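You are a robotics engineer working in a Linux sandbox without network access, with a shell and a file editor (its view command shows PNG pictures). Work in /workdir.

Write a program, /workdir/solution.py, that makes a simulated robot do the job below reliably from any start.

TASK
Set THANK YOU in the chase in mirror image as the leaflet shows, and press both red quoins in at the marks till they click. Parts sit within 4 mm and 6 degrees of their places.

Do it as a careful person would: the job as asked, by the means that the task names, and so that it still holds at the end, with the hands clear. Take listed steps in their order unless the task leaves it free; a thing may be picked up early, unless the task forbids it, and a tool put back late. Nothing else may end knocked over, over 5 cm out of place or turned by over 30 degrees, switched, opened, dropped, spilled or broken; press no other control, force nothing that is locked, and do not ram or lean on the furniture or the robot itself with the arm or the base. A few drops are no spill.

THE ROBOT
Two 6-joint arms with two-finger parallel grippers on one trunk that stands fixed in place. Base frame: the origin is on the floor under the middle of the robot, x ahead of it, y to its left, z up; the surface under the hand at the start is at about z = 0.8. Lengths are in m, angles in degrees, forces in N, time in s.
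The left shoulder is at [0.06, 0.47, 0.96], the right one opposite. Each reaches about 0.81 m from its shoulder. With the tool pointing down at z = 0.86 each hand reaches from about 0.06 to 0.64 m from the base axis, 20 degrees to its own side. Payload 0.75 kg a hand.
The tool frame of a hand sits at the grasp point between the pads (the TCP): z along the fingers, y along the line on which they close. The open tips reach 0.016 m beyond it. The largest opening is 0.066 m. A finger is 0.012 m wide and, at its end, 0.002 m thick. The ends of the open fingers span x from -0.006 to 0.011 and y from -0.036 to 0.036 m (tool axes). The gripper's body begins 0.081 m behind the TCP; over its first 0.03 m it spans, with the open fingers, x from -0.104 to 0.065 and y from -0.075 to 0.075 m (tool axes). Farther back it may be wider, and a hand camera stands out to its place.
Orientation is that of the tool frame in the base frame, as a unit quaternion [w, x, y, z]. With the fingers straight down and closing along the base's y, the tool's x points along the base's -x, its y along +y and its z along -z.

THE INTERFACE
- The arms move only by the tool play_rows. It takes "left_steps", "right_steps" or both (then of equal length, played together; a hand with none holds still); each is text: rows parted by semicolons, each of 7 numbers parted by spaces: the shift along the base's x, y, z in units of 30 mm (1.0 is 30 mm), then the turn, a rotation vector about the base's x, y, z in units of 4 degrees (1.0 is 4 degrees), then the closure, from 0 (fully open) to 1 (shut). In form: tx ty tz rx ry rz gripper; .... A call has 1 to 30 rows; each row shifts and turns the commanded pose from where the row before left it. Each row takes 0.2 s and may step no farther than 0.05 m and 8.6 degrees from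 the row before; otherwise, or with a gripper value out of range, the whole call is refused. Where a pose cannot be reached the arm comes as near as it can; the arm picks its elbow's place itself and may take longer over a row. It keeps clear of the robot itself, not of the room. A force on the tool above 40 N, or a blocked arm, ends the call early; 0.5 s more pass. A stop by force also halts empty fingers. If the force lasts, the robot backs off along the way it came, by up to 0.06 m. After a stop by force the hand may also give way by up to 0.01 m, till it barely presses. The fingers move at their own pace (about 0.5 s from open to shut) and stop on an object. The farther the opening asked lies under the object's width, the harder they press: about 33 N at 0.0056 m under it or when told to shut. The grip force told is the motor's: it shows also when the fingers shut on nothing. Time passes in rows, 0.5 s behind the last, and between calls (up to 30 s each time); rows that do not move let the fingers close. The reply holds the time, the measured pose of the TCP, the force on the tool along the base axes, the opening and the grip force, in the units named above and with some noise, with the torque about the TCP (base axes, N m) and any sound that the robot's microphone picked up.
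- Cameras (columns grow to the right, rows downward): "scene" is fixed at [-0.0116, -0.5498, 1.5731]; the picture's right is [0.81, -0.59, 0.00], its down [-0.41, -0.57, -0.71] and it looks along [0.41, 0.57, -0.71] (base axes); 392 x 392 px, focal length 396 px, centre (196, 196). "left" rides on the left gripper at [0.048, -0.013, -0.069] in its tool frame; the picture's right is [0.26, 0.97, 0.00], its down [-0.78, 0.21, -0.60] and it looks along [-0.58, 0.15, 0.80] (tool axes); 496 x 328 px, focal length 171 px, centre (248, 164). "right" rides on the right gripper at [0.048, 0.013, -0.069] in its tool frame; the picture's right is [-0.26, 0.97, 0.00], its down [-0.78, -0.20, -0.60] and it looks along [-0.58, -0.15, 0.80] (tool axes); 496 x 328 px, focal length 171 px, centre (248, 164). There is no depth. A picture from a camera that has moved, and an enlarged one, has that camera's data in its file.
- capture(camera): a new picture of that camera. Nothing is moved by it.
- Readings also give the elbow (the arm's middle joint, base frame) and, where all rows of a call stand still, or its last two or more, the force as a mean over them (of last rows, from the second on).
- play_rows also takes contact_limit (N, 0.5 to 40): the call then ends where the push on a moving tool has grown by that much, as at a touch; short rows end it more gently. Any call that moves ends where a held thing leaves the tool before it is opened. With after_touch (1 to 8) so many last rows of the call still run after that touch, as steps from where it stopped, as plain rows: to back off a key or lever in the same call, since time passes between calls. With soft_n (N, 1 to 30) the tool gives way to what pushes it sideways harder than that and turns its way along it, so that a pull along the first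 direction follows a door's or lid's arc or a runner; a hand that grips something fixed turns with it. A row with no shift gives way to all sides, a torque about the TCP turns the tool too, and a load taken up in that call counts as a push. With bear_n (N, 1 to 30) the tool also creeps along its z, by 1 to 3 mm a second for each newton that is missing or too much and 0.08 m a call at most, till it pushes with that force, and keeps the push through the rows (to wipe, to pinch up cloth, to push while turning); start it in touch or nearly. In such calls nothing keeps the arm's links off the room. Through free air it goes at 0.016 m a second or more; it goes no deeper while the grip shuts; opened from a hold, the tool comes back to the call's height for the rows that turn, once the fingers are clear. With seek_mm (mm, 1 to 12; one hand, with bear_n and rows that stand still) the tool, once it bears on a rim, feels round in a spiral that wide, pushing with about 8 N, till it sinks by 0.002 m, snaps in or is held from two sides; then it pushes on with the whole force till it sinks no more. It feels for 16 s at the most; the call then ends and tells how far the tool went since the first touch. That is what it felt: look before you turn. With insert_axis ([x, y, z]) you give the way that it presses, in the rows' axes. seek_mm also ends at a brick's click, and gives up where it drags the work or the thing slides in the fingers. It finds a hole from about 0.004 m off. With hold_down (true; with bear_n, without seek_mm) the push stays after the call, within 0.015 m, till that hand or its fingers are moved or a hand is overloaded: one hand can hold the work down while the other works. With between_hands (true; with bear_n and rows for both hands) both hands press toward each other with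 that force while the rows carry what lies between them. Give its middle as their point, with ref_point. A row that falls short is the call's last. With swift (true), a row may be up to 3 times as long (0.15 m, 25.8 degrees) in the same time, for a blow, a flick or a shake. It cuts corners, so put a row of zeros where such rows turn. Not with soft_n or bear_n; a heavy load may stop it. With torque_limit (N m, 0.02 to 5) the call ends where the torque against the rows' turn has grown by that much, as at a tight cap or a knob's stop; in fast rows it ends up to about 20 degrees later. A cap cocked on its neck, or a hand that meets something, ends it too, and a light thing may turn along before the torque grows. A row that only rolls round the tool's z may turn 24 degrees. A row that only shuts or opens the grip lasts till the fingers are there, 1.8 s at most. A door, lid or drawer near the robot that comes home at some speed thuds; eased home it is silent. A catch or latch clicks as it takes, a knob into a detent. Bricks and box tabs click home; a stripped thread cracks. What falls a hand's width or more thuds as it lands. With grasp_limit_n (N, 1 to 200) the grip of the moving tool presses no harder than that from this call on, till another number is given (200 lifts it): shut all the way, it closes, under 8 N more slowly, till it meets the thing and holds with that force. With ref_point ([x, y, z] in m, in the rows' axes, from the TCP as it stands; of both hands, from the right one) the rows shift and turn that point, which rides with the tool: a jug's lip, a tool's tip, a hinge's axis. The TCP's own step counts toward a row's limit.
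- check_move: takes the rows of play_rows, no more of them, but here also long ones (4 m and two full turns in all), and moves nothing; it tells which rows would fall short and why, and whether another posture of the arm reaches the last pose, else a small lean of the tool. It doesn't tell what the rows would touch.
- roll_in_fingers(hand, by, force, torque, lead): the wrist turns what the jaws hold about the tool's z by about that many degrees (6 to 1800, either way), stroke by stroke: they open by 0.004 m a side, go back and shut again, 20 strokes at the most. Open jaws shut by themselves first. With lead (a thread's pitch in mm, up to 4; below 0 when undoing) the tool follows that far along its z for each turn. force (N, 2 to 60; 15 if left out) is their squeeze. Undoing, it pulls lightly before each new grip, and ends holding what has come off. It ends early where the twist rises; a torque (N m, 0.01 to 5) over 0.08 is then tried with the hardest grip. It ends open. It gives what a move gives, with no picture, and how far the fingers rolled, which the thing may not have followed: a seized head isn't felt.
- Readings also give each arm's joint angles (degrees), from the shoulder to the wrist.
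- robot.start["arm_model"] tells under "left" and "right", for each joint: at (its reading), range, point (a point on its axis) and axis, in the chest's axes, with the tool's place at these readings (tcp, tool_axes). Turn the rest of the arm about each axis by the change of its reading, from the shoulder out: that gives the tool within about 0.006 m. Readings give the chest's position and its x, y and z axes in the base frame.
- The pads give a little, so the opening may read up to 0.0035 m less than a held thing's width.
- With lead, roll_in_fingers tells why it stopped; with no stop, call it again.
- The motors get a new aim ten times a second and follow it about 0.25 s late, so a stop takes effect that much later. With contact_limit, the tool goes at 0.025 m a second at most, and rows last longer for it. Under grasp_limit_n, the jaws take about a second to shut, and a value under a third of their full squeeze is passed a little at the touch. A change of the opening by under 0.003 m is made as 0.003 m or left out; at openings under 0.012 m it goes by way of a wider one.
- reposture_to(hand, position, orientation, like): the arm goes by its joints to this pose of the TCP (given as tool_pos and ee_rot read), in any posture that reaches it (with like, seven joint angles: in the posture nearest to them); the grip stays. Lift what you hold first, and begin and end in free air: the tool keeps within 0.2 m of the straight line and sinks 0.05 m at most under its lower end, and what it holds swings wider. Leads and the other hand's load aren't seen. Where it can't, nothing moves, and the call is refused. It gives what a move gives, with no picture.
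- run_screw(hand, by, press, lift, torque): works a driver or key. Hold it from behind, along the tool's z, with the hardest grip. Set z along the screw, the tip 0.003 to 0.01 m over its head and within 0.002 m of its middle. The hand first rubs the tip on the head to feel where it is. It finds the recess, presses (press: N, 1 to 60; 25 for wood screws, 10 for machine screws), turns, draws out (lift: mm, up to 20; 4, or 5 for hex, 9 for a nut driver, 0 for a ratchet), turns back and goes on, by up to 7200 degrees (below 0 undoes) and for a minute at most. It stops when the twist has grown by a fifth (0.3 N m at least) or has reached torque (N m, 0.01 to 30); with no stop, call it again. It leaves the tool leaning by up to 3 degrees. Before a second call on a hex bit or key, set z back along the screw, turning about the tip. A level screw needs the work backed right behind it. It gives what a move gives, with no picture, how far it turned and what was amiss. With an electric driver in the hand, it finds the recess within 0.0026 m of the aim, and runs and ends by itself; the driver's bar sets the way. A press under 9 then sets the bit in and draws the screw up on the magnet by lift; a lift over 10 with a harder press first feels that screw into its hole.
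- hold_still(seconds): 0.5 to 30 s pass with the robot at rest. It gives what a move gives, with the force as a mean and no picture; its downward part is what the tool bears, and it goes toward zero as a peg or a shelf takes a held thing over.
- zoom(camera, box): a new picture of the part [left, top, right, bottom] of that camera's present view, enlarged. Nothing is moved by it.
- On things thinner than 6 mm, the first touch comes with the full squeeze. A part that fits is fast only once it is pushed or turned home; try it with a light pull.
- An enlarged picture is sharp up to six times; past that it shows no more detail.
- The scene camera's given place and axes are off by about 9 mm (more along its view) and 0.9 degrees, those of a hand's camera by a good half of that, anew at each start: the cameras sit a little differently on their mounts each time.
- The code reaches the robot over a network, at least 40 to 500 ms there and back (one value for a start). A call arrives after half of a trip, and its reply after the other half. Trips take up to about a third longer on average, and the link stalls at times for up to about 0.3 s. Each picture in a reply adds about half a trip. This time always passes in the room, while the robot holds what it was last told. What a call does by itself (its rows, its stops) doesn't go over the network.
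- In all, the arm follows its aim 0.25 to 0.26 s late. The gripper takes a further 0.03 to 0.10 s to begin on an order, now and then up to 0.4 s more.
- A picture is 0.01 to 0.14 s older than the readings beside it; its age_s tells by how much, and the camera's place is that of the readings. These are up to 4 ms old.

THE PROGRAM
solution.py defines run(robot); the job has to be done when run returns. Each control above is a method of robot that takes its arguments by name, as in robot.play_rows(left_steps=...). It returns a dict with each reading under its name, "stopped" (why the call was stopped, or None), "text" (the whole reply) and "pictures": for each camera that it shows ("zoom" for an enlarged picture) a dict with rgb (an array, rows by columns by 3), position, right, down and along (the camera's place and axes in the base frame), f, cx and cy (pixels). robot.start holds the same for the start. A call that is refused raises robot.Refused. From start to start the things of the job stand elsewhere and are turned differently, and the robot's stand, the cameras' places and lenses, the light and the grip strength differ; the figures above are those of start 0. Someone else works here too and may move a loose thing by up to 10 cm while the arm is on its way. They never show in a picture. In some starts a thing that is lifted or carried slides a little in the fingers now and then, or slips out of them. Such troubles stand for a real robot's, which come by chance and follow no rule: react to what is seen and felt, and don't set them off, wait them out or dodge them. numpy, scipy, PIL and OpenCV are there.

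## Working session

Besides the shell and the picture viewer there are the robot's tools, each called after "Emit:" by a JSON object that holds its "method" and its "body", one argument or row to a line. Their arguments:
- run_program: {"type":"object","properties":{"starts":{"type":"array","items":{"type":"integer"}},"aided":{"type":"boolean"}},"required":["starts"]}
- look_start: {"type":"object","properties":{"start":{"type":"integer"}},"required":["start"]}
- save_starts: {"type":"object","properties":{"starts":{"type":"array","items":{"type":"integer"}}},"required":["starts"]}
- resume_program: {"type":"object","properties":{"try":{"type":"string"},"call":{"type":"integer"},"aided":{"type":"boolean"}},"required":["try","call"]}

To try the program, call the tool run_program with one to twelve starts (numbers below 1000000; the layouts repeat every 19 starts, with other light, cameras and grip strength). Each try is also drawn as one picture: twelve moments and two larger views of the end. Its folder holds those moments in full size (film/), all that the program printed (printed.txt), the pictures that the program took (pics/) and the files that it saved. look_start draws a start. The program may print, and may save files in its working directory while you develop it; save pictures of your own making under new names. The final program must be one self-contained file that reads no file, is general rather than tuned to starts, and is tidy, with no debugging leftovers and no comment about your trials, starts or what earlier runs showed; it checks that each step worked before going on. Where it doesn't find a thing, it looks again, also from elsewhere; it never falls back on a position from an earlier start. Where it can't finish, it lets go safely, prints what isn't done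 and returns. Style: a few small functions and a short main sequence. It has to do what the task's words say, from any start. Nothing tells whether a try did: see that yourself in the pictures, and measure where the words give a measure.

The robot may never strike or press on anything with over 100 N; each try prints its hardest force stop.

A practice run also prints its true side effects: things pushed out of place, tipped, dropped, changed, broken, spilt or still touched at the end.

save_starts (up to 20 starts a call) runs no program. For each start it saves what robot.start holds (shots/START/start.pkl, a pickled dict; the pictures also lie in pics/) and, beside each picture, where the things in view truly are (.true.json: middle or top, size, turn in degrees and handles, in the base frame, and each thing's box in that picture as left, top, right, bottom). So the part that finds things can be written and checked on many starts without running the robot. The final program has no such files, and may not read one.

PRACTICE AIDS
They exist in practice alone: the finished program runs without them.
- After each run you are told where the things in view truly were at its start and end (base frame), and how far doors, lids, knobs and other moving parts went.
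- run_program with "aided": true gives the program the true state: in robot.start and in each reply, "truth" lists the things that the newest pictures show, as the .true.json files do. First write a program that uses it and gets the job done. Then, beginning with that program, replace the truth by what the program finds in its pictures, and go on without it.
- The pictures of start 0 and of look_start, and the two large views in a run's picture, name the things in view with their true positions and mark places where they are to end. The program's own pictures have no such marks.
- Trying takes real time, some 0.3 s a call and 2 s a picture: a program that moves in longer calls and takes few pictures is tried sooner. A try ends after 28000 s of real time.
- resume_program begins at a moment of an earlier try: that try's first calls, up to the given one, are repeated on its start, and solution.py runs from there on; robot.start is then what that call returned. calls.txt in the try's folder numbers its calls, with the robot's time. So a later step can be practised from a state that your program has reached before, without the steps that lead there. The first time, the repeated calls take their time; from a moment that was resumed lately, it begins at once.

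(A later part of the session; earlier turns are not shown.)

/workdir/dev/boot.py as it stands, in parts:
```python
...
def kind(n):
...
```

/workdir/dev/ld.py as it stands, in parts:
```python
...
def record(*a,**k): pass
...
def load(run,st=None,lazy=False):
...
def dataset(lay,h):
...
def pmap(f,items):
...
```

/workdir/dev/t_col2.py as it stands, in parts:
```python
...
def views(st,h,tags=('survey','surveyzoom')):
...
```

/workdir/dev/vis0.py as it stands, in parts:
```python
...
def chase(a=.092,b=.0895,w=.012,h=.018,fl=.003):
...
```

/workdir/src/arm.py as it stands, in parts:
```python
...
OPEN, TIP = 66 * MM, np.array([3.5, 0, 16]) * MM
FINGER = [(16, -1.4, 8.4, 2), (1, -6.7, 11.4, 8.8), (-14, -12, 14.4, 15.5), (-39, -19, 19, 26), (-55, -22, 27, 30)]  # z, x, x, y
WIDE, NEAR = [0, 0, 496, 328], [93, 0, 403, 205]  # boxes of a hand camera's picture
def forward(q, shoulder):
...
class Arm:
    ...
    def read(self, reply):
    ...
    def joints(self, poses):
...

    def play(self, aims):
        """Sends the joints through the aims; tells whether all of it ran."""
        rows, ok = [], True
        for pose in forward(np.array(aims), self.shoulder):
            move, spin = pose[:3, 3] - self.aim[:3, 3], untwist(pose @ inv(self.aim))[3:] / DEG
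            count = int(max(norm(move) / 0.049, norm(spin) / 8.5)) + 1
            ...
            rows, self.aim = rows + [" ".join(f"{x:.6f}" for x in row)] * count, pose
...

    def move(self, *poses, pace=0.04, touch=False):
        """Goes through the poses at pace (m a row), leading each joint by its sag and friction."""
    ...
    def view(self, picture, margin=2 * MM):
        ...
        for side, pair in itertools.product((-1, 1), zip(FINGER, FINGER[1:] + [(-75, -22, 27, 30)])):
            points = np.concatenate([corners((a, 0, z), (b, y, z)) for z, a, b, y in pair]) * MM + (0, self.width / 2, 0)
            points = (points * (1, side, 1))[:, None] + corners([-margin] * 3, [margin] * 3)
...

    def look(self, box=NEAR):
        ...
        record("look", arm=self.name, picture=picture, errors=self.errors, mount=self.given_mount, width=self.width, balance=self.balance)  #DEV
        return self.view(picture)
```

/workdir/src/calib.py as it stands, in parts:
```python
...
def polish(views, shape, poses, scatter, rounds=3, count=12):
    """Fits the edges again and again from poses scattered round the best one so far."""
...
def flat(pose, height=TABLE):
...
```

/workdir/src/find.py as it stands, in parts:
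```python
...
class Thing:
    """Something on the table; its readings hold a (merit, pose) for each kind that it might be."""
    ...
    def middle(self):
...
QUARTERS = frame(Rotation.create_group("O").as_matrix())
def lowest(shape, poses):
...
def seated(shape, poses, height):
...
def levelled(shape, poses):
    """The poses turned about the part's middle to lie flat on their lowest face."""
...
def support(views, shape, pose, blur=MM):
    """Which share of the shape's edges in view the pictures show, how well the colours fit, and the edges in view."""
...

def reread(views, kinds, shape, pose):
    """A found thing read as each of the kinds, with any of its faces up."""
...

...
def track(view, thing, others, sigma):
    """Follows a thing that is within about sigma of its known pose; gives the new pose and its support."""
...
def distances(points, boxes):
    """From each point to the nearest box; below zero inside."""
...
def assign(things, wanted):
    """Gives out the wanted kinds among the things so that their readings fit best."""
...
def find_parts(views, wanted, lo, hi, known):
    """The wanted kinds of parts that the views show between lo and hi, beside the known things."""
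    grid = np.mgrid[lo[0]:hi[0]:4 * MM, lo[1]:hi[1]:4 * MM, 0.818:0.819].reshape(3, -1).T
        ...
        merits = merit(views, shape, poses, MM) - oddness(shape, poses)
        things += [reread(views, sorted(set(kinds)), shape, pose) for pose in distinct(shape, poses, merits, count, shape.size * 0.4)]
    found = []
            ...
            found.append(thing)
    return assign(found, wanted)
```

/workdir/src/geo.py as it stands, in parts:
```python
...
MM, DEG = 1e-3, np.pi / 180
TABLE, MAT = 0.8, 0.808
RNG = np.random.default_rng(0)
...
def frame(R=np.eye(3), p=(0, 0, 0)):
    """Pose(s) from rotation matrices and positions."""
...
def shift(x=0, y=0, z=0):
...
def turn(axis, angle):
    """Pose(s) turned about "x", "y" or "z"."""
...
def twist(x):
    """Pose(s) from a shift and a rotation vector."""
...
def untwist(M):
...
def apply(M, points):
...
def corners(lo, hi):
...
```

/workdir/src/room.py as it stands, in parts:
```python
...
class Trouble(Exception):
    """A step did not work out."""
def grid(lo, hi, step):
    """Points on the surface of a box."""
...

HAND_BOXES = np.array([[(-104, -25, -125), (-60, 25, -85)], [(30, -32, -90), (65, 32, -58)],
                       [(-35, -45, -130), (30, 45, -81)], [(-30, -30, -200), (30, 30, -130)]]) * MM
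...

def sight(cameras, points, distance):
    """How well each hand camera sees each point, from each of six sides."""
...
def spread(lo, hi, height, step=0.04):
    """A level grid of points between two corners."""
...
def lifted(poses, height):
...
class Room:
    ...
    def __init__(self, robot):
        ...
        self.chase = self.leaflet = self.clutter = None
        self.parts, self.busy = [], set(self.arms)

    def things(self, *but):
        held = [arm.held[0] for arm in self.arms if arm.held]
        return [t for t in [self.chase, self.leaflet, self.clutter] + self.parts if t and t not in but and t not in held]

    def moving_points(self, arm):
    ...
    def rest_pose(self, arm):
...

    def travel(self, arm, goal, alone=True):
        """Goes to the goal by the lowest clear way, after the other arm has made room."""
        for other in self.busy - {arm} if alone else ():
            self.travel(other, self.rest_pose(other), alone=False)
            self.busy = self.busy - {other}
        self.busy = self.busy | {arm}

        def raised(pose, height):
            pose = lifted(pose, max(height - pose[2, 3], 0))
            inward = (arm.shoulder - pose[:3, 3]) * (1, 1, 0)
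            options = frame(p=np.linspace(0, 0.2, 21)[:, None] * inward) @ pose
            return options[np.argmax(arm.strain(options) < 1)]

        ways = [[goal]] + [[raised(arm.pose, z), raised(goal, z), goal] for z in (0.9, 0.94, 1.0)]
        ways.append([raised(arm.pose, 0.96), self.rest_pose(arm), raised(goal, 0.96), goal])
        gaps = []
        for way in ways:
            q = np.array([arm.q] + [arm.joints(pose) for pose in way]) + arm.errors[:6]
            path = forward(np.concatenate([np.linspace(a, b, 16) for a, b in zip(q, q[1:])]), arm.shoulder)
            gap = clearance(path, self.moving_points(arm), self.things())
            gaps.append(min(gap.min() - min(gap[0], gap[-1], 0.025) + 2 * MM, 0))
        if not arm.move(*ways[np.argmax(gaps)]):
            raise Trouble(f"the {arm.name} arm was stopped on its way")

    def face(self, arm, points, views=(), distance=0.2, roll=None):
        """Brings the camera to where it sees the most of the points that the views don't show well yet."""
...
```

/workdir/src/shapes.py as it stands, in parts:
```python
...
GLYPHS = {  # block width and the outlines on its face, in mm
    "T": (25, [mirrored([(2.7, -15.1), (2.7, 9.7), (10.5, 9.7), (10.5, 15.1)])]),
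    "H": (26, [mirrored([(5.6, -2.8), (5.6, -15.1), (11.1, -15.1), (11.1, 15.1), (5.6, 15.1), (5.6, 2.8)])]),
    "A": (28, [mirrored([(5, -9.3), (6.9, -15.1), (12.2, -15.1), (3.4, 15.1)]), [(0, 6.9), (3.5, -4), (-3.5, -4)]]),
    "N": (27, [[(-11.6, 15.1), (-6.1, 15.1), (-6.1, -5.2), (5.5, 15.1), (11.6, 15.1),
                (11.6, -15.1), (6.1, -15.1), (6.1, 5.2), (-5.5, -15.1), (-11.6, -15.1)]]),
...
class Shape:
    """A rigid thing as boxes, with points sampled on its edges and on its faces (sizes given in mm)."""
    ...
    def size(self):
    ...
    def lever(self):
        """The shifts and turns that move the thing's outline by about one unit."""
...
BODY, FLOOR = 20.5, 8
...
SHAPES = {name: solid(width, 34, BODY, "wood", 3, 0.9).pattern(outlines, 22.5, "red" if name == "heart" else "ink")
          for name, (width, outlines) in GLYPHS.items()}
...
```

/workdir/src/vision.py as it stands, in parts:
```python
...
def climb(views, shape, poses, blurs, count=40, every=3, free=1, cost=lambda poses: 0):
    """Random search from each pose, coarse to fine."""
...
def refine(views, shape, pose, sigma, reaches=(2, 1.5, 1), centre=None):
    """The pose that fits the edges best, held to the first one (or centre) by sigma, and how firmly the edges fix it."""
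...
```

View /workdir/tmp/a.png

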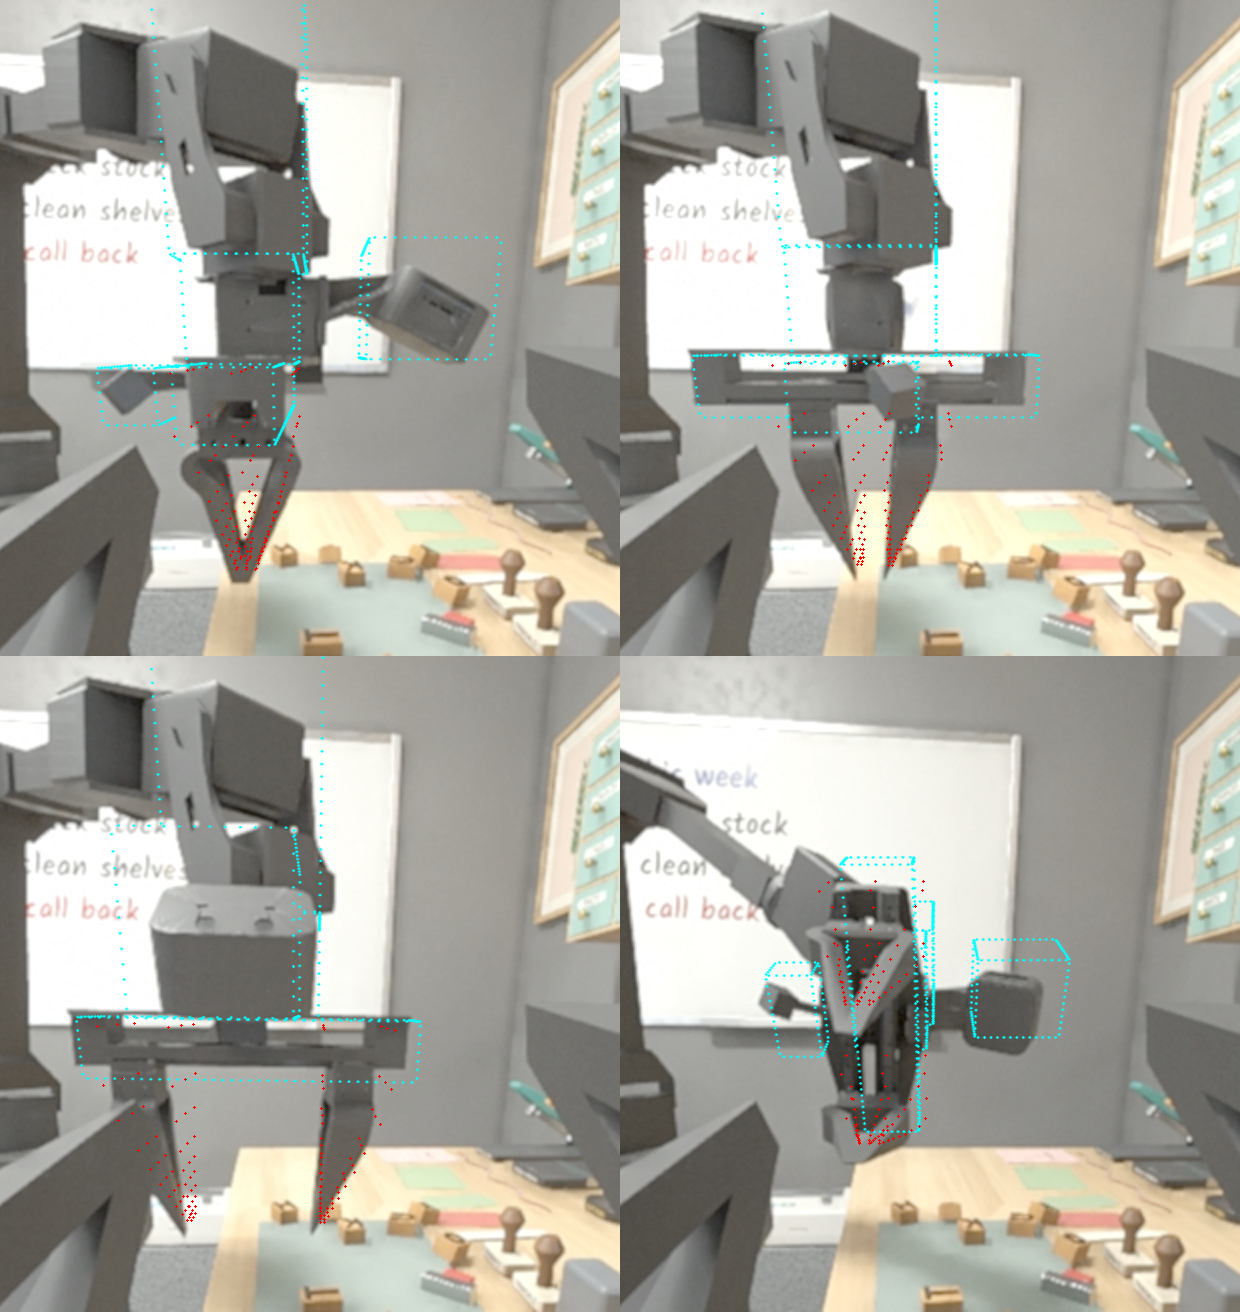

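```bash
cd /workdir
python3 - <<'E'
def sub(f,a,b):
    s=open(f).read();assert s.count(a)==1,(f,a,s.count(a));open(f,'w').write(s.replace(a,b))
s=open('src/room.py').read()
i=s.index('HAND_BOXES = ');j=s.index('def sight(')
s=s[:i]+'''HAND_BOXES = np.array([[(-100, -23, -122), (-25, 23, -88)], [(22, -23, -82), (62, 23, -60)],
                       [(-16, -74, -84), (22, 74, -62)], [(-30, -28, -215), (28, 28, -84)]]) * MM
HAND_POINTS = np.concatenate([grid(lo - 3 * MM, hi + 3 * MM, 0.035) for lo, hi in HAND_BOXES])
FINGER_POINTS = np.array([(x, y, z) for z in (16, 12, 7, 1, -6, -14, -24, -39, -55)
                          for a, b, thick in [[np.interp(-z, -np.array(FINGER)[:, 0], column) for column in np.array(FINGER).T[1:]]]
                          for x in np.linspace(a, b, 3) for y in (0.1 * (16 - z), thick)]) * MM
MARGINS = collections.defaultdict(lambda: 5, table=2.5, mat=2.5, chase=3, clutter=10, leaflet=10, hand=8)  # mm
SHAPES["hand"] = Shape(99)
SHAPES["hand"].boxes = [*HAND_BOXES, *np.array([[(-7, -20, 0), (12, 20, 16)], [(-13, -27, -14), (15, 27, 0)], [(-22, -42, -62), (27, 42, -14)]]) * MM]


def finger_points(opening):
    finger = FINGER_POINTS + np.multiply.outer(opening, [(0, 0.5, 0)])
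    return np.concatenate([finger, finger * (1, -1, 1)], -2)


def hand_points(opening):
    return np.concatenate([finger_points(opening), np.broadcast_to(HAND_POINTS, np.shape(opening) + HAND_POINTS.shape)], -2)


def gaps(poses, points, things):
    """How far the points, carried at each pose, stay from each thing and from the table (at most 30 mm)."""
    world = apply(poses, points)
    result, columns = np.full((len(things) + 1, len(poses)), 0.03), world.reshape(-1, 3).T.copy()
    result[-1] = np.minimum(world[..., 2].min(1) - TABLE, 0.03)
    for row, thing in zip(result, things):
        outline = apply(thing.pose, thing.shape.hull)
        near = np.flatnonzero(columns[2] < outline[:, 2].max() + 0.03)
        for column, ends in zip(columns[:2], outline.T):
            near = near[abs(column[near] - (ends.max() + ends.min()) / 2) < np.ptp(ends) / 2 + 0.03]
        np.minimum.at(row, near // world.shape[1], distances(apply(inv(thing.pose), columns[:, near].T), thing.shape.boxes))
    return result


def clearance(poses, points, things):
    return gaps(poses, points, things).min(0)


def risk(poses, points, things):
    """The price of coming nearer to things than their margins."""
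    margins = np.array([[MARGINS[thing.kind]] for thing in things] + [[MARGINS["table"]]]) * MM
    return 3 * ((1 - gaps(poses, points, things) / margins).clip(0) ** 2).sum(0)


'''+s[j:]
open('src/room.py','w').write(s)
sub('src/room.py','''        self.parts, self.busy = [], set(self.arms)

    def things(self, *but):
        held = [arm.held[0] for arm in self.arms if arm.held]
        return [t for t in [self.chase, self.leaflet, self.clutter] + self.parts if t and t not in but and t not in held]
''','''        self.mats, self.loose, self.placed, self.busy = [], [], [], set(self.arms)

    def things(self, *but):
        but += tuple(arm.held[0] for arm in self.arms if arm.held)
        return [t for t in [self.chase, self.leaflet, self.clutter] + self.mats + self.loose + self.placed if t and t not in but]

    def other(self, arm):
        return self.arms[arm is self.arms[0]]

    def move_chase(self, pose):
        for part in self.placed:
            part.pose = pose @ inv(self.chase.pose) @ part.pose
        self.chase.pose = pose
''')
s=open('src/room.py').read()
i=s.index('    def travel(');j=s.index('    def face(')
s=s[:i]+'''    def travel(self, arm, goal, alone=True):
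        """Goes to the goal by the lowest clear way; if it is to be alone, the other arm makes room first."""
        other = self.other(arm)
        if alone and other in self.busy:
            self.travel(other, self.rest_pose(other), alone=False)
            self.busy.remove(other)
        self.busy.add(arm)
        ways = [[goal]] + [[arm.raised(arm.pose, z), arm.raised(goal, z), goal] for z in (0.89, 0.93, 1.0)]
        ways.append([arm.raised(arm.pose, 0.96), self.rest_pose(arm), arm.raised(goal, 0.96), goal])
        things, shortfalls = self.things() + [Thing("hand", other.pose)], []
        for way in ways:
            q = np.array([arm.q] + [arm.joints(pose) for pose in way]) + arm.errors[:6]
            path = forward(np.concatenate([np.linspace(a, b, 24) for a, b in zip(q, q[1:])]), arm.shoulder)
            gap = clearance(path, self.moving_points(arm), things)
            shortfalls.append(max(min(gap[0], gap[-1], 0.025) - gap.min() - 2 * MM, 0))
        note("travel", arm.name, np.array(shortfalls) / MM)  #DEV
        if not arm.move(*ways[np.argmin(shortfalls)]):
            raise Trouble(f"the {arm.name} arm was stopped on its way")

'''+s[j:]
open('src/room.py','w').write(s)
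sub('src/arm.py','''    def play(self, aims):''','''    def raised(self, pose, height):
        """The pose lifted to that height, and drawn toward the shoulder as far as reach demands."""
        inward = (self.shoulder - pose[:3, 3]) * (1, 1, 0)
        options = frame(p=np.linspace(0, 0.2, 41)[:, None] * inward + (0, 0, max(height - pose[2, 3], 0))) @ pose
        return options[np.argmin(self.strain(options).clip(1) + np.linspace(0, 0.1, 41))]

    def play(self, aims):''')
sub('src/arm.py','corners((a, 0, z), (b, y, z))','corners((a, 0.1 * (16 - z), z), (b, y, z))')
sub('src/arm.py','''        return self.view(picture)''','''        return self.view(picture, 1.2 * MM)''')
sub('src/find.py','''reread(views, sorted(set(kinds)), shape, pose)''','''reread(views, likes(kinds[0]), shape, pose)''')
sub('src/find.py','''def reread(views''','''def likes(kind):
    """The kinds that a part of this kind might be taken for."""
    return list(GLYPHS) if kind in GLYPHS else [kind]


def reread(views''')
sub('src/find.py','''    """The wanted kinds of parts that the views show between lo and hi, beside the known things."""''','''    """Parts like the wanted kinds that the views show between lo and hi, beside the known things."""''')
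sub('src/find.py','''    return assign(found, wanted)''','''    return found''')
E
cat > src/survey.py <<'E'
from calib import *  #DEVIMPORT


# ---------------------------------------------------------------- looking over the table

STOCK = {"left": [*"THANKYOU", "heart", "heart", "quoin", "quoin"],
         "right": ["side"] * 2 + ["border"] * 2 + ["spacer"] * 3 + ["blue"]}


def zone(room, arm):
    """The corners of the stretch of table where this arm's parts lie."""
    near, far = ((-0.17, 0.09), (0.19, 0.56)) if arm.name == "left" else ((-0.19, -0.55), (0.16, -0.08))
    return room.chase.pose[:2, 3] + near, room.chase.pose[:2, 3] + far


def look_round(room, arm, points, views, count, distance=0.22):
    """Adds so many looks at the points, each from a new side, to the views."""
    for _ in range(count):
        room.face(arm, points, views, distance)
        views.append(arm.look())


def find_leaflet(room, views):
    shape, count = SHAPES["leaflet"], 20000
    foot = frame(p=room.leaflet.pose[:3, 3] + RNG.normal(size=(count, 3)) * (0.04, 0.04, 0))
    poses = foot @ turn("z", RNG.normal(-np.pi / 2, 0.08, count)) @ turn("x", 62 * DEG)
    poses = climb(views, shape, poses, [5], 1, 2)
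    pose = polish(views, shape, poses[0][np.argsort(-poses[1])[:10]], 3 * MM)
    note("leaflet", pose[:3, 3] - room.chase.pose[:3, 3], np.arctan2(pose[1, 0], pose[0, 0]) / DEG, np.arccos(pose[2, 2]) / DEG, support(views, shape, pose))  #DEV
    if support(views, shape, pose)[0] > 0.3:
        room.leaflet.pose = flat(pose, pose[2, 3]) @ turn("x", 62 * DEG)


def find_mat(views, place):
    shape, count = SHAPES["mat"], 6000
    poses = shift(*place, TABLE) @ twist(RNG.normal(size=(count, 6)) * (0.03, 0.03, 0, 0, 0, 0.06))
    poses, merits = climb(views, shape, poses, [5], 1, 3)
    poses, merits = climb(views, shape, poses[np.argsort(-merits)[:10]], (4, 3, 2, 1.4), every=2, free=np.array([1, 1, 0.3, 0, 0, 1]))
    pose = refine(views, shape, poses[merits.argmax()], np.array([10, 10, 2, 5, 5, 50]) * MM, (4, 3, 2))[0]
    note("mat", pose[:3, 3], support(views, shape, pose))  #DEV
    return Thing("mat", flat(pose))


def doubtful(views, part):
    rivals = [merit for kind, (merit, _) in part.readings.items() if kind != part.kind]
    return part.readings[part.kind][0] - max(rivals + [0]) < 25 or support(views, part.shape, part.pose)[0] < 0.38


def missing(wanted, parts):
    return list((collections.Counter(wanted) - collections.Counter(part.kind for part in parts)).elements())


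def gather(room, arm, wanted, lo, hi, views):
    """Finds the wanted parts between lo and hi, with more looks for the missing and the doubtful ones."""
    known, parts = [thing for thing in room.things() if thing.kind not in ("mat", "clutter")], []
    for again in range(4):
        if missing(wanted, parts):
            look_round(room, arm, spread(lo, hi, 0.82), views, 3 * (again > 0))
            parts = assign(parts + find_parts(views, missing(wanted, parts), lo, hi, known + parts), wanted)
        unsure = [part for part in parts if doubtful(views, part)] * (again < 2)
        note("gather", "missing", missing(wanted, parts), "unsure", [part.kind for part in unsure])  #DEV
        for part in unsure:
            look_round(room, arm, apply(part.pose, part.shape.hull), views, 2, 0.14)
        parts = assign([reread(views, likes(part.kind), part.shape, part.pose) if part in unsure else part for part in parts], wanted)
    room.loose += parts


def survey(room):
    for arm in room.arms[::-1]:
        (lo, hi), views = zone(room, arm), []
        look_round(room, arm, spread(lo, hi, 0.82), views, 8 if arm.name == "left" else 6)
        room.mats.append(find_mat(views, room.chase.pose[:2, 3] + (0.01, 0.3 * np.sign(arm.shoulder[1]))))
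        if arm.name == "right":
            find_leaflet(room, views)
        else:
            room.clutter = Thing("clutter", shift(*room.mats[-1].pose[:3, 3] + (0.248, -0.14, 0)))
        gather(room, arm, STOCK[arm.name], lo, hi, views)
E
cat > src/grasp.py <<'E'
from survey import *  #DEVIMPORT


# ---------------------------------------------------------------- planning how to hold a part

PAD = shift(3.5 * MM, 0, 14 * MM)  # the spot of the pads that is brought to a part's middle
LIMIT, PLAY = 12, 5 * MM  # the highest price of a plan; how far the fingers open to let go
Grips = collections.namedtuple("Grips", "poses widths prices")  # tool poses in a part's axes
Plan = collections.namedtuple("Plan", "price grip step", defaults=(np.inf, 0, None))


@functools.cache
def all_grips(kind):
    shape, rows = SHAPES[kind], []
    stick = shape.size[0] > 0.1
    offsets = np.linspace(-1, 1, 7) * (shape.size[0] / 2 - 16 * MM) if stick else [0]
    for (lo, hi), R in itertools.product(shape.boxes, (QUARTERS[:, None] @ turn("y", np.arange(12) * 7.5 * DEG)).reshape(-1, 4, 4)):
        width = abs(R[:3, 1]) @ (hi - lo)
        if width < 55 * MM and (abs(R[0, 2]) < 0.8 if stick else abs(R[2, 1]) < 0.5):
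            rows += [(shift(*(lo + hi) / 2 + (x, 0, 0)) @ R @ shift(z=-shallow * 4.5 * MM) @ inv(PAD), width, 0.6 * shallow + 40 * x * x)
                     for x in offsets for shallow in (0, 1)]
    poses, widths, prices = map(np.array, zip(*rows))
    snug = clearance(shift(z=1) @ poses, hand_points(widths + 6 * MM), [Thing(kind, shift(z=1))]) > 2 * MM
    return Grips(poses[snug], widths[snug], prices[snug])


def affordable(grips):
    return Grips(*(column[grips.prices < LIMIT] for column in grips))


def effort(arm, *stages):
    """The price of tool poses that lean or lie near the limits of the arm; the first stage holds the most likely to fail."""
    price = np.full(stages[0].shape[:-2], np.inf)
    ok = stages[0][..., 2, 2] < -0.5
    strain = np.max([arm.strain(poses[ok]) for poses in stages], 0)
    price[ok] = np.where(strain < 1, strain ** 2, np.inf) + 2 * (1 + stages[0][ok][:, 2, 2])
    return price


def vetted(prices, risks, slack=0):
    """Adds the risks to all prices that might come within slack of the lowest; the others become infinite."""
    order, result = np.argsort(prices, None)[:(prices < LIMIT).sum()][:6000], np.full(prices.shape, np.inf)
    for batch in np.array_split(order, len(order) // 200 + 1):
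        if len(batch) and prices.flat[batch[0]] < result.min() + slack:
            index = np.unravel_index(batch, prices.shape)
            result[index] = prices[index] + risks(*index)
    return result


def least(prices):
    return np.unravel_index(prices.argmin(), prices.shape)


def picks(room, arm, part, grips=None, slack=3):
    """The grips that can take the part, priced, and for each one the tool's pose and the opening."""
    grips = grips or all_grips(part.kind)
    rolls, extras = np.array([0, 10, -10, 20, -20]) * DEG, np.array([22, 15, 9]) * MM
    poses = part.pose @ grips.poses[:, None] @ PAD @ turn("x", rolls) @ inv(PAD)
    prices = grips.prices[:, None] + effort(arm, poses, lifted(poses, 0.02)) + 5 * abs(rolls)
    openings = np.minimum(grips.widths[:, None] + extras, OPEN)
    prices = vetted(prices[..., None] + (0, 0.2, 0.6), lambda g, r, o: risk(poses[g, r], hand_points(openings[g, o]), room.things(part) + [part]), slack)
    best = [(g, *least(prices[g])) for g in np.flatnonzero(prices.min((1, 2)) < LIMIT)]
    return affordable(grips._replace(prices=prices.min((1, 2)))), [(poses[g, r], openings[g, o]) for g, r, o in best]


def stations(room, part, count=60):
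    """Free places on the mats where the part could stand upright."""
    mats = np.array([mat.pose for mat in room.mats])[RNG.integers(len(room.mats), size=40 * count)]
    poses = twist(RNG.uniform(-1, 1, (len(mats), 6)) * (0.1, 0.16, 0, 0, 0, np.pi))
    inside = (abs(apply(poses, part.shape.hull)[..., :2]) < (0.085, 0.145)).all((1, 2))
    poses = lifted(mats @ poses, MAT - TABLE)[inside]
    room_round = clearance(lifted(poses, 0.005), part.shape.edges[::3, 0], [])
    others = gaps(poses, part.shape.edges[::3, 0], [t for t in room.things(part) if t.kind != "mat"])[:-1].min(0)
    return poses[np.argsort(-others, kind="stable")[:2 * count]]


def rest_plans(room, arm, part, grips):
    """Ways to set the part down on a mat so that it stands or falls upright, the cheapest first."""
    shape, places = part.shape, stations(room, part)
    shares = np.array([0, 0.25, 0.45, 0.6, 0.72, -0.25, -0.45, -0.6, -0.72])
    height = 14 * MM if part.kind == "quoin" else shape.middle[2]
    tips = np.minimum(np.arctan2(shape.size[1::-1] / 2, height), 60 * DEG)
    leans = seated(shape, np.r_[turn("x", shares * tips[0]), turn("y", shares * tips[1] * (shape.size[0] < 0.04))], 0)
    places = places[np.argsort(abs(norm(places[:, :3, 3] - arm.shoulder, axis=1) - 0.45))[:50]]
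    keep = np.argsort(grips.prices)[:150]
    poses = (places[:, None] @ leans)[:, :, None] @ grips.poses[keep]
    prices = effort(arm, poses, lifted(poses, 0.03)) + grips.prices[keep] + 2.5 * np.tile(shares, 2)[:, None] ** 2
    prices = vetted(prices, lambda s, k, g: risk(poses[s, k, g], hand_points(grips.widths[keep[g]] + 2 * PLAY), room.things(part)), 1)
    for s in np.argsort(prices.min((1, 2)))[:(prices.min((1, 2)) < LIMIT).sum()]:
        k, g = least(prices[s])
        yield Plan(prices[s, k, g], keep[g], functools.partial(set_down, room, arm, places[s] @ leans[k], places[s])), places[s]


def pass_plan(room, arm, part, grips, takes):
    """The best way to pass the part to the other hand, which is to hold it by one of the takes."""
    taker = room.other(arm)
    apart = inv(grips.poses)[:, None] @ takes.poses
    hand = [Thing("hand", shift(z=1))]
    prices = grips.prices[:, None] + takes.prices + np.where(norm((inv(PAD) @ apart @ PAD)[..., :3, 3], axis=-1) > 0.04, 0, np.inf)
    prices = vetted(prices, lambda g, t: risk(shift(z=1) @ apart[g, t], hand_points(takes.widths[t] + 0.03), hand)
                    + risk(shift(z=1) @ inv(apart[g, t]), hand_points(grips.widths[g] + 0.03), hand), 1)
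    air = frame(Rotation.random(3000, RNG).as_matrix(), RNG.uniform((0.26, -0.08, 0.94), (0.42, 0.08, 1.0), (3000, 3)))
    best = Plan()
    for g, t in zip(*np.unravel_index(np.argsort(prices, None)[:min(40, (prices < LIMIT).sum())], prices.shape)):
        mine, theirs = air @ grips.poses[g], air @ takes.poses[t]
        strain = np.max([arm.strain(mine), arm.strain(mine @ shift(z=-0.06)), taker.strain(theirs), taker.strain(theirs @ shift(z=-0.08))], 0)
        crossing = (mine[:, 1, 2] - theirs[:, 1, 2]) * np.sign(arm.shoulder[1])
        total = prices[g, t] + np.where((strain < 1) & (crossing < -0.5), strain ** 2, np.inf) + np.maximum(mine, theirs)[:, 2, 2] + 0.7
        total = vetted(total, lambda i: sum(risk(lifted(poses[i], -0.02), hand_points(OPEN), room.things(part)) for poses in (mine, theirs)))
        if total.min() < best.price:
            best = Plan(total.min(), g, functools.partial(hand_over, room, arm, air[total.argmin()], takes.poses[t], takes.widths[t]))
    return best


# ---------------------------------------------------------------- handling a part

LOOSE = np.r_[3 * MM, 3 * MM, 2 * MM, 3 * DEG, 3 * DEG, 4 * DEG]


def go(arm, *poses, **how):
    if not arm.move(*poses, **how):
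        raise Trouble(f"the {arm.name} arm was stopped")


def spot(room, arm, part):
    """Takes a close look at a loose part."""
    sigma = np.r_[LOOSE[:3], np.minimum(LOOSE[3:], 4 * MM * part.shape.lever[3:])]
    pose, seen = track(arm.look(WIDE), part, [thing for thing in room.things(part) if thing.kind != "clutter"], sigma)
    if seen < 0.3:
        raise Trouble(f"the {part.kind} part is not where it was")
    part.pose = pose


def feel(room, arm, view, others=()):
    """Measures how the part sits in the fingers."""
    part, grip = arm.held
    part.pose, across = arm.pose @ inv(grip), abs(grip[:3, 1]) > 0.7
    sigma = np.r_[np.where(across, 1, 4) * MM, np.where(across, 5, 2) * DEG]
    pose, seen = track(view, part, others, sigma)
    if seen < 0.25 or arm.width < 3 * MM:
        raise Trouble(f"the {part.kind} part is not in the fingers")
    part.pose, arm.held = pose, (part, inv(pose) @ arm.pose)


def clasp(arm, part, grip):
    """Shuts the fingers on the part, which then lies flat between them."""
    arm.grip(0)
    axis = np.eye(3)[abs(grip[:3, 1]).argmax()]
    pad, width = inv(part.pose) @ arm.pose @ PAD, arm.width + 3 * MM
    note("clasp", part.kind, width / MM, untwist(inv(grip) @ inv(part.pose) @ arm.pose) / np.repeat([MM, DEG], 3))  #DEV
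    off = untwist(inv(grip @ PAD) @ pad) * (1, 0, 1, 0.3, 1, 0)
    arm.held = part, grip @ PAD @ twist(off) @ inv(PAD)


def take(room, arm, part, grip, pose, opening):
    offset, arm.opening = inv(part.pose) @ pose, opening
    room.travel(arm, pose @ shift(z=-0.045))
    spot(room, arm, part)
    go(arm, part.pose @ offset @ shift(z=-0.012), part.pose @ offset, pace=0.012)
    clasp(arm, part, grip)
    go(arm, lifted(arm.pose, 0.015), arm.raised(arm.pose, arm.pose[2, 3] + 0.05), pace=0.02, touch=True)
    feel(room, arm, arm.look(WIDE))


def let_go(arm, play=PLAY, back=0.045):
    arm.grip(arm.width + 3 * MM + play)
    arm.held = None
    go(arm, arm.pose @ shift(z=-0.02), arm.pose @ shift(z=-back), pace=0.015)


def set_down(room, arm, pose, rest):
    part = arm.held[0]
    room.travel(arm, lifted(pose @ arm.held[1], 0.03))
    feel(room, arm, arm.look(WIDE))
    go(arm, lifted(pose @ arm.held[1], 0.006), lifted(pose @ arm.held[1], -MM), pace=0.01, touch=True)
    let_go(arm, 2 * PLAY)
    part.pose = rest
    spot(room, arm, part)


def hand_over(room, arm, pose, grip, width):
    taker, part = room.other(arm), arm.held[0]
    room.travel(arm, pose @ arm.held[1])
    feel(room, arm, arm.look(WIDE))
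    taker.opening = width + 0.03
    room.travel(taker, part.pose @ grip @ shift(z=-0.07), alone=False)
    go(taker, part.pose @ grip @ shift(z=-0.035))
    part.pose, seen = track(taker.look(WIDE), part, [Thing("hand", arm.pose)], np.r_[[3 * MM] * 3, [1.5 * DEG] * 3])
    go(taker, part.pose @ grip @ shift(z=-0.01), part.pose @ grip, pace=0.012)
    clasp(taker, part, grip)
    if taker.width < 3 * MM:
        taker.held = None
        let_go(taker, 0.03, 0.07)
        raise Trouble("the other hand missed the part")
    let_go(arm, 0.03, 0.06)
E
cat > src/form.py <<'E'
from grasp import *  #DEVIMPORT


# ---------------------------------------------------------------- the form

LINES = [["border"], ["spacer"], [*"KNAHT"], ["spacer"], ["heart", *"UOY", "heart"], ["spacer"], ["border"], ["blue"]]
INNER = np.array([80, 77.5]) * MM  # half the chase's inside
# A slot's y is the way in which its part is pushed home. The part goes in with its end toward one of the ways
# (angles from x) tilted down to the entry height, is pressed on by play till that end touches, and is levelled.
Slot = collections.namedtuple("Slot", "kind pose ways tilt entry play gaps")


def flips(kind):
    """The turns that leave a part looking the same."""
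    turns = [np.eye(4)] + [turn("z", np.pi)] * (kind not in GLYPHS or kind in "HNO")
    turns += [turn("x", np.pi) @ flip for flip in turns] * (kind in ("side", "spacer", "blue"))
    return shift(*SHAPES[kind].middle) @ np.array(turns) @ shift(*-SHAPES[kind].middle)


def stick_slot(kind, pose, rim, play):
    spare = INNER[1] + pose[1, 3] - SHAPES[kind].size[1] / 2 - 2.5 * MM if kind != "side" else 0.1
    options = np.array([0, 11, 14, 20, 30, 45, 60, 75, 90, 105]) * MM
    return Slot(kind, pose, (0, np.pi), 6 * DEG, rim - 7 * MM, play, options[options <= spare])


def row_slots(room, kinds, v):
    """The slots of a row of blocks, from the end that is farthest from the left shoulder."""
    way = np.sign(room.chase.pose[:3, 0] @ (room.chase.pose[:3, 3] - room.arms[0].shoulder))
    widths = np.array([SHAPES[kind].size[0] for kind in kinds])
    places = np.cumsum(widths) - widths / 2 - widths.sum() / 2 + way * MM
    slots = [Slot(kind, shift(u, v, FLOOR * MM), [(1 - way) * np.pi / 2], 0, 10 * MM, 0, []) for kind, u in zip(kinds, places)][::-int(way)]
    slots[-1] = slots[-1]._replace(tilt=15 * DEG, entry=16 * MM)
    rows = [[slot._replace(gaps=[gap]) for slot in slots] for gap in np.arange(15 * MM, v + 32 * MM, 9 * MM)]
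    return min(rows, key=lambda row: sum(min(set_prices(room, room.arms[0], slot, all_grips(slot.kind))[0].min(), LIMIT) for slot in row))


def form(room):
    """The slots of the form, in the leaflet's order."""
    for side in (-1, 1):
        yield stick_slot("side", shift(side * 73.5 * MM, 0, FLOOR * MM) @ turn("z", -side * np.pi / 2), 10 * MM, 0.5 * MM)
    v = INNER[1]
    for kinds in LINES:
        depth = SHAPES[kinds[0]].size[1]
        yield from row_slots(room, kinds, v - depth / 2) if len(kinds) > 1 else [stick_slot(kinds[0], shift(0, v - depth / 2, FLOOR * MM), 18 * MM, MM)]
        v -= depth
    for side in (-1, 1):
        yield Slot("quoin", shift(side * 34 * MM, (v - INNER[1]) / 2, FLOOR * MM), [np.pi / 2], 0, 14 * MM, 1.75 * MM, [0])


# ---------------------------------------------------------------- setting a part

def tuck(slot, way, gap, roll, flip):
    """The part's poses on its way into the chase, in the chase's axes."""
    shape, facing = SHAPES[slot.kind], turn("z", way)
    half, snug = abs(facing[:3, 0]) @ shape.size / 2, gap == 0 and slot.kind != "quoin"
    body = shift(-half) @ inv(facing) @ seated(shape, turn("x", roll) @ flip, 0)
    steps = [(-3, slot.entry / MM + 24, 1, 0), (-3, slot.entry / MM, 1, 0), (2, slot.entry / MM, 1, 0),
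             (2, slot.entry / MM / 2, 0.2, 0), (1, -1, 0, 0)] + [(0, -0.5, 0, 6.5)] * snug
    return np.array([slot.pose @ shift(y=on * MM - gap - 4 * MM * snug) @ facing @ shift(half + slot.play + x * MM, 0, z * MM)
                     @ turn("y", share * slot.tilt) @ body for x, z, share, on in steps])


def set_prices(room, arm, slot, grips, slack=0):
    """The price of each grip with each way of setting the part, and these ways."""
    rolls = np.array([0, 10, -10, 20, -20]) * DEG
    options = list(itertools.product(slot.ways, slot.gaps, rolls, flips(slot.kind)))
    paths = [tuck(slot, *option) for option in options]
    ends = [slot.pose @ shift(y=-gap) @ seated(SHAPES[slot.kind], turn("x", roll) @ flip, 0) for _, gap, roll, flip in options]
    above, entered, ends = (room.chase.pose @ np.array(poses) @ grips.poses[:, None] for poses in ([p[0] for p in paths], [p[2] for p in paths], ends))
    prices = grips.prices[:, None] + effort(arm, ends, entered, above) + [4 * abs(roll) + 6 * gap + 0.7 * (gap > 0) for _, gap, roll, _ in options]
    things = [thing for thing in room.things() if thing not in room.loose or thing.kind != slot.kind]
    return vetted(prices, lambda g, o: risk(ends[g, o], hand_points(grips.widths[g] + PLAY), things)
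                  + 0.5 * risk(entered[g, o], hand_points(grips.widths[g]), things), slack), options


def direct_plan(room, arm, slot, grips):
    if not len(grips.poses):
        return Plan()
    prices, options = set_prices(room, arm, slot, grips)
    g, o = least(prices)
    return Plan(prices[g, o], g, functools.partial(insert, room, arm, slot, options[o]))


def resting_plan(room, arm, part, slot, grips):
    best = Plan()
    for plan, place in itertools.islice(rest_plans(room, arm, part, grips), 6):
        if plan.price + 2 < best.price - 1.5:
            pose, part.pose = part.pose, place
            onward = min(direct_plan(room, hand, slot, picks(room, hand, part, slack=1)[0]).price for hand in room.arms)
            best, part.pose = min(best, plan._replace(price=plan.price + min(onward, 6) + 2), key=lambda plan: plan.price), pose
    return best


def passing_plan(room, arm, part, slot, grips):
    takes = all_grips(part.kind)
    takes = affordable(takes._replace(prices=set_prices(room, room.other(arm), slot, takes, 2)[0].min(1)))
    plan = pass_plan(room, arm, part, grips, takes) if len(takes.poses) else Plan()
    return plan._replace(price=plan.price + 2.5)


def best_plan(room, slot, choices):
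    """Of (arm, part, grips) choices the one that leads best to the slot, with its plan."""
    plans = [direct_plan(room, arm, slot, grips) for arm, _, grips in choices]
    for i in np.argsort([grips.prices.min() for *_, grips in choices])[:3]:
        for planner in (resting_plan, passing_plan):
            arm, part, grips = choices[i]
            if min(plan.price for plan in plans) > grips.prices.min() + 4 and (planner is resting_plan or part.shape.size[0] > 0.1):
                plans[i] = min(plans[i], planner(room, arm, part, slot, grips), key=lambda plan: plan.price)
    i = np.argmin([plan.price for plan in plans] + [2 * LIMIT])
    if i == len(plans):
        raise Trouble(f"there is no way to bring a {slot.kind} part to its place")
    note("plan", slot.kind, choices[i][0].name, plans[i].step.func.__name__, [plan.price for plan in plans])  #DEV
    return i, plans[i]


def watch_chase(room, arm):
    """Takes a look that fixes the chase, and what the hand holds, as seen from here."""
    view, others = arm.look(WIDE), room.things(room.chase, room.clutter)
    if arm.held:
        feel(room, arm, view, others + [room.chase])
        others.append(arm.held[0])
    pose, seen = track(view, Thing("chase", flat(room.chase.pose)), others, np.r_[3 * MM, 3 * MM, 2 * MM, 0.6 * DEG, 0.6 * DEG, 1.2 * DEG])
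    if seen < 0.3:
        raise Trouble("the chase is not where it was")
    room.move_chase(pose)
    return view


def offset(pose, goal, shape):
    """How far the corners of a part at pose are from those at goal, at the most, along each of the goal's axes."""
    return abs(apply(inv(goal) @ pose, shape.hull) - shape.hull).max(0)


def insert(room, arm, slot, option):
    part, path = arm.held[0], tuck(slot, *option)
    _, gap, roll, flip = option
    room.travel(arm, room.chase.pose @ path[0] @ arm.held[1])
    for _ in range(4):
        watch_chase(room, arm)
        poses = room.chase.pose @ path @ arm.held[1]
        go(arm, poses[0] @ shift(z=0.006), *poses[1:], pace=0.007, touch=True)
        watch_chase(room, arm)
        error = offset(part.pose, room.chase.pose @ path[-1], part.shape)
        note("inserted", part.kind, option[:3], error / MM, untwist(inv(room.chase.pose @ path[-1]) @ part.pose) / np.repeat([MM, DEG], 3))  #DEV
        if error[2] < 5 * MM:
            break
        go(arm, lifted(arm.pose, 0.02), poses[0], pace=0.012)
    else:
        raise Trouble(f"the {part.kind} part did not go in")
    let_go(arm)
    part.pose = room.chase.pose @ slot.pose @ shift(y=-gap)
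    room.loose.remove(part)
    room.placed.append(part)
    check_placed(room, arm, part)
    return part


def check_placed(room, arm, part):
    view = watch_chase(room, arm)
    pose, seen = track(view, part, room.things(part, room.clutter), np.r_[2 * MM, 2 * MM, MM, 1.5 * MM * part.shape.lever[3:]])
    note("placed", part.kind, untwist(inv(room.chase.pose) @ pose) / np.repeat([MM, DEG], 3), seen)  #DEV


def fill(room, slot):
    """Brings a part to the slot, by way of a mat or of the other hand where it has to be turned."""
    for _ in range(12):
        holding = [arm for arm in room.arms if arm.held]
        if holding:
            arm, (part, grip) = holding[0], holding[0].held
            placed = best_plan(room, slot, [(arm, part, Grips(grip[None], np.array([arm.width + 3 * MM]), np.zeros(1)))])[1].step()
            if placed:
                return placed
        else:
            choices = [(arm, part, *picks(room, arm, part)) for part in room.loose if part.kind == slot.kind for arm in room.arms]
            choices = [choice for choice in choices if choice[3]]
            i, plan = best_plan(room, slot, [choice[:3] for choice in choices])
            arm, part, grips, approaches = choices[i]
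            take(room, arm, part, grips.poses[plan.grip], *approaches[plan.grip])
    raise Trouble(f"no {slot.kind} part got to its place")


# ---------------------------------------------------------------- pushing

@functools.cache
def pushers():
    """Tool poses that push along y with the fingers' foremost point over the origin, with their openings and prices."""
    rows = []
    for opening, yaw, lean, aside, low in itertools.product((0, 0.03, OPEN), range(0, 360, 45), range(-24, 49, 6), range(-40, 41, 8), (3.5, 7, 11.5)):
        if opening == 0 or yaw % 180 == 90 and opening * abs(aside) < 0.5:
            R = turn("x", lean * DEG) @ turn("y", aside * DEG + np.pi) @ turn("z", yaw * DEG)
            points = apply(R, finger_points(opening)).reshape(2, -1, 3)
            rise = low * MM - points[..., 2].min()
            ahead = np.where(points[..., 2] + rise < 19 * MM, points[..., 1] - 0.03 * points[..., 2], -1)
            fronts = points[(0, 1), ahead.argmax(1)] if opening else points.reshape(-1, 3)[[ahead.argmax()]]
            price = 2.5 * ((fronts[:, 2].max() + rise) / 0.018) ** 2 + (1 - opening / OPEN) ** 2
            rows.append((shift(-fronts[:, 0].mean(), -fronts[:, 1].max(), rise) @ R, opening, price))
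    return Grips(*map(np.array, zip(*rows)))


def push_home(room, part, slot):
    """Pushes a stick, and whatever stands before it, toward its slot with the fingertips."""
    tools, rear = pushers(), shift(y=-part.shape.size[1] / 2)
    gap = (inv(room.chase.pose @ slot.pose) @ part.pose)[1, 3]
    shorts = np.array([short for short in (0, 0.025, 0.045, 0.06) if short == 0 or slot.pose[1, 3] - short > 0.008 and short < -gap])
    start = slot.pose @ shift(y=gap - 3 * MM) @ rear @ tools.poses
    ends = slot.pose @ frame(p=np.outer(3 * MM - shorts, (0, 1, 0)))[:, None] @ rear @ tools.poses
    starts, things = np.broadcast_to(room.chase.pose @ start, ends.shape), room.things(part)
    prices = np.array([effort(arm, room.chase.pose @ ends, starts, lifted(starts, 0.03)) + 0.3 * (arm not in room.busy) for arm in room.arms])
    prices = vetted(prices + tools.prices + 20 * shorts[:, None], lambda a, s, t: risk(starts[s, t], hand_points(tools.widths[t]), things))
    a, s, t = least(prices)
    note("push", part.kind, room.arms[a].name, prices.min(), shorts[s], tools.widths[t], tools.poses[t][:3, 2], tools.poses[t][:3, 0], tools.prices[t])  #DEV
    if prices.min() > LIMIT:
        raise Trouble(f"the {part.kind} part is out of reach for a push")
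    arm = room.arms[a]
    arm.opening = tools.widths[t]
    room.travel(arm, lifted(room.chase.pose @ start[t], 0.03))
    watch_chase(room, arm)
    go(arm, lifted(room.chase.pose @ start[t], 0.012), room.chase.pose @ start[t], room.chase.pose @ ends[s, t], pace=0.008, touch=True)
    record("pushed", goal=room.chase.pose @ ends[s, t], pose=arm.pose)  #DEV
    back = room.chase.pose @ slot.pose @ shift(y=-5 * MM) @ inv(slot.pose) @ ends[s, t]
    go(arm, back, arm.raised(back, back[2, 3] + 0.04), pace=0.015)
    shove(room, part, slot, shorts[s])
    check_placed(room, arm, part)


def shove(room, part, slot, short):
    """Notes that the part now stands short of its slot by that much, and has taken the lines before it along."""
    part.pose = room.chase.pose @ slot.pose @ shift(y=-short)
    front = None
    for thing in room.placed[:1:-1]:
        local, depth = inv(room.chase.pose) @ thing.pose, thing.shape.size[1]
        if front is None or not (thing.kind in GLYPHS and last in GLYPHS):
            rear = local[1, 3] - depth / 2 if front is None else max(local[1, 3] - depth / 2, front)
        local[1, 3], front, last = rear + depth / 2, rear + depth, thing.kind
        thing.pose = room.chase.pose @ local
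E
cat > dev/t_plan.py <<'E'
# offline dry run of the planner on the found parts
from ld import *
def setup(lay):
    room,arm,vs,tr=dataset(lay,'left');_,a2,vr,_=dataset(lay,'right');room.arms[1].errors=a2.errors
    f=f'tmp/mats{lay}.pkl'
    if not os.path.exists(f): pickle.dump([find_mat(v,room.chase.pose[:2,3]+(0.01,s*.3)).pose for v,s in((vr,-1),(vs,1))],open(f,'wb'))
    room.mats=[Thing('mat',M) for M in pickle.load(open(f,'rb'))]
    room.clutter=Thing("clutter", shift(*room.mats[-1].pose[:3, 3] + (0.248, -0.14, 0)))
    M=pickle.load(open(f'tmp/leaf{lay}.pkl','rb'));room.leaflet.pose=flat(M,M[2,3])@turn('x',62*DEG)
    for h in 'lr': room.loose+=[Thing(k,M) for k,M,_ in pickle.load(open(f'tmp/F{lay}{h}.pkl','rb'))]
    for t in room.loose:
        z=lowest(t.shape,t.pose);t.pose=seated(t.shape,t.pose,np.clip(z,TABLE,MAT) if z<0.8055 else MAT)
    return room
def one(lay):
    room=setup(lay);out=[];t0=time.time();G=globals()
    def take_(room,arm,part,grip,pose,op): arm.held=part,grip;arm.width=abs(grip[:3,1])@part.shape.size-3*MM if part.kind!='quoin' else .026 if abs(grip[0,1])>.5 else .008;room.busy={arm}
    def set_down(room,arm,pose,rest): arm.held[0].pose=rest;arm.held=None;out[-1]+='S'
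    def hand_over(room,arm,pose,grip,w): o=room.other(arm);o.held=arm.held[0],grip;o.width=w-3*MM;arm.held=None;out[-1]+='H';room.busy={o}
    def insert(room,arm,slot,opt):
        part,g=arm.held;part.pose=room.chase.pose@slot.pose@shift(y=-opt[1]);room.loose.remove(part);room.placed.append(part);arm.held=None
        t=np.degrees(np.arcsin((opt[3]@g)[:3,2]@(1,0,0)));out[-1]+='%s%d'%(arm.name[0],opt[1]/MM)+('t%d'%t if abs(t)>20 else '')+('r%d'%(opt[2]/DEG) if opt[2] else '');return part
    def note(*a):
        if a[0]=='plan' and min(a[-1])>float(sys.argv[2]): out[-1]+='(%.0f)'%min(a[-1])
        if a[0]=='push': out[-1]+='p'+a[2][0]+('%d'%(a[5]/MM) if a[5]<.06 else '')+('s' if a[4] else '')+('(%.0f)'%a[3] if a[3]>3 else '')
    G.update(take=take_,set_down=set_down,hand_over=hand_over,insert=insert,note=note,go=lambda*a,**k:0,watch_chase=lambda*a:0,check_placed=lambda*a:0);room.travel=lambda*a,**k:0
    import ld;vars(ld).update({k:G[k] for k in 'take set_down hand_over insert note go watch_chase check_placed'.split()})
    for slot in form(room):
        out.append(slot.kind[:2]+':')
        try:
            part=fill(room,slot)
            if part.shape.size[0]>.1 and norm((inv(room.chase.pose@slot.pose)@part.pose)[:3,3])>MM: push_home(room,part,slot)
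        except Trouble as e:
            out[-1]+='FAIL'
            for a in room.arms: a.held=None
            c=[t for t in room.loose if t.kind==slot.kind]
            if 'push' not in str(e):
                if c: room.loose.remove(c[0])
                part=Thing(slot.kind,room.chase.pose@slot.pose@shift(y=-slot.gaps[0]));room.placed.append(part)
            if part.shape.size[0]>.1: shove(room,part,slot,0)
    print(lay,'%ds'%(time.time()-t0),*out,flush=True)
if __name__=='__main__': pmap(one,eval(sys.argv[1]))
E
time python3 dev/t_plan.py "[2,3]" 3
```

```text
multiprocessing.pool.RemoteTraceback: 
"""
Traceback (most recent call last):
  File "/workdir/dev/t_plan.py", line 30, in one
    part=fill(room,slot)
  File "/workdir/tmp/_all4743.py", line 1447, in fill
    i, plan = best_plan(room, slot, [choice[:3] for choice in choices])
              ~~~~~~~~~^^^^^^^^^^^^^^^^^^^^^^^^^^^^^^^^^^^^^^^^^^^^^^^^
  File "/workdir/tmp/_all4743.py", line 1374, in best_plan
    plans = [direct_plan(room, arm, slot, grips) for arm, _, grips in choices]
             ~~~~~~~~~~~^^^^^^^^^^^^^^^^^^^^^^^^
  File "/workdir/tmp/_all4743.py", line 1350, in direct_plan
    prices, options = set_prices(room, arm, slot, grips)
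                      ~~~~~~~~~~^^^^^^^^^^^^^^^^^^^^^^^^
  File "/workdir/tmp/_all4743.py", line 1338, in set_prices
    paths = [tuck(slot, *option) for option in options]
             ~~~~^^^^^^^^^^^^^^^
  File "/workdir/tmp/_all4743.py", line 1329, in tuck
    (2, slot.entry / MM / 2, 0.2, 0), (1, -1, 0, 0)] + [(0, -0.5, 0, 6.5)] * snug
                                                       ~~~~~~~~~~~~~~~~~~~~^~~~~~
TypeError: can't multiply sequence by non-int of type 'numpy.bool'
"""

The above exception was the direct cause of the following exception:

Traceback (most recent call last):
  File "/workdir/dev/t_plan.py", line 41, in <module>
    if __name__=='__main__': pmap(one,eval(sys.argv[1]))
                             ~~~~^^^^^^^^^^^^^^^^^^^^^^^
  File "/workdir/dev/ld.py", line 58, in pmap
    with mp.get_context('fork').Pool(2) as p: return p.map(f,items,1)
                                                     ~~~~~^^^^^^^^^^^
TypeError: can't multiply sequence by non-int of type 'numpy.bool'

real	0m6.141s
user	0m8.935s
sys	0m1.995s
```

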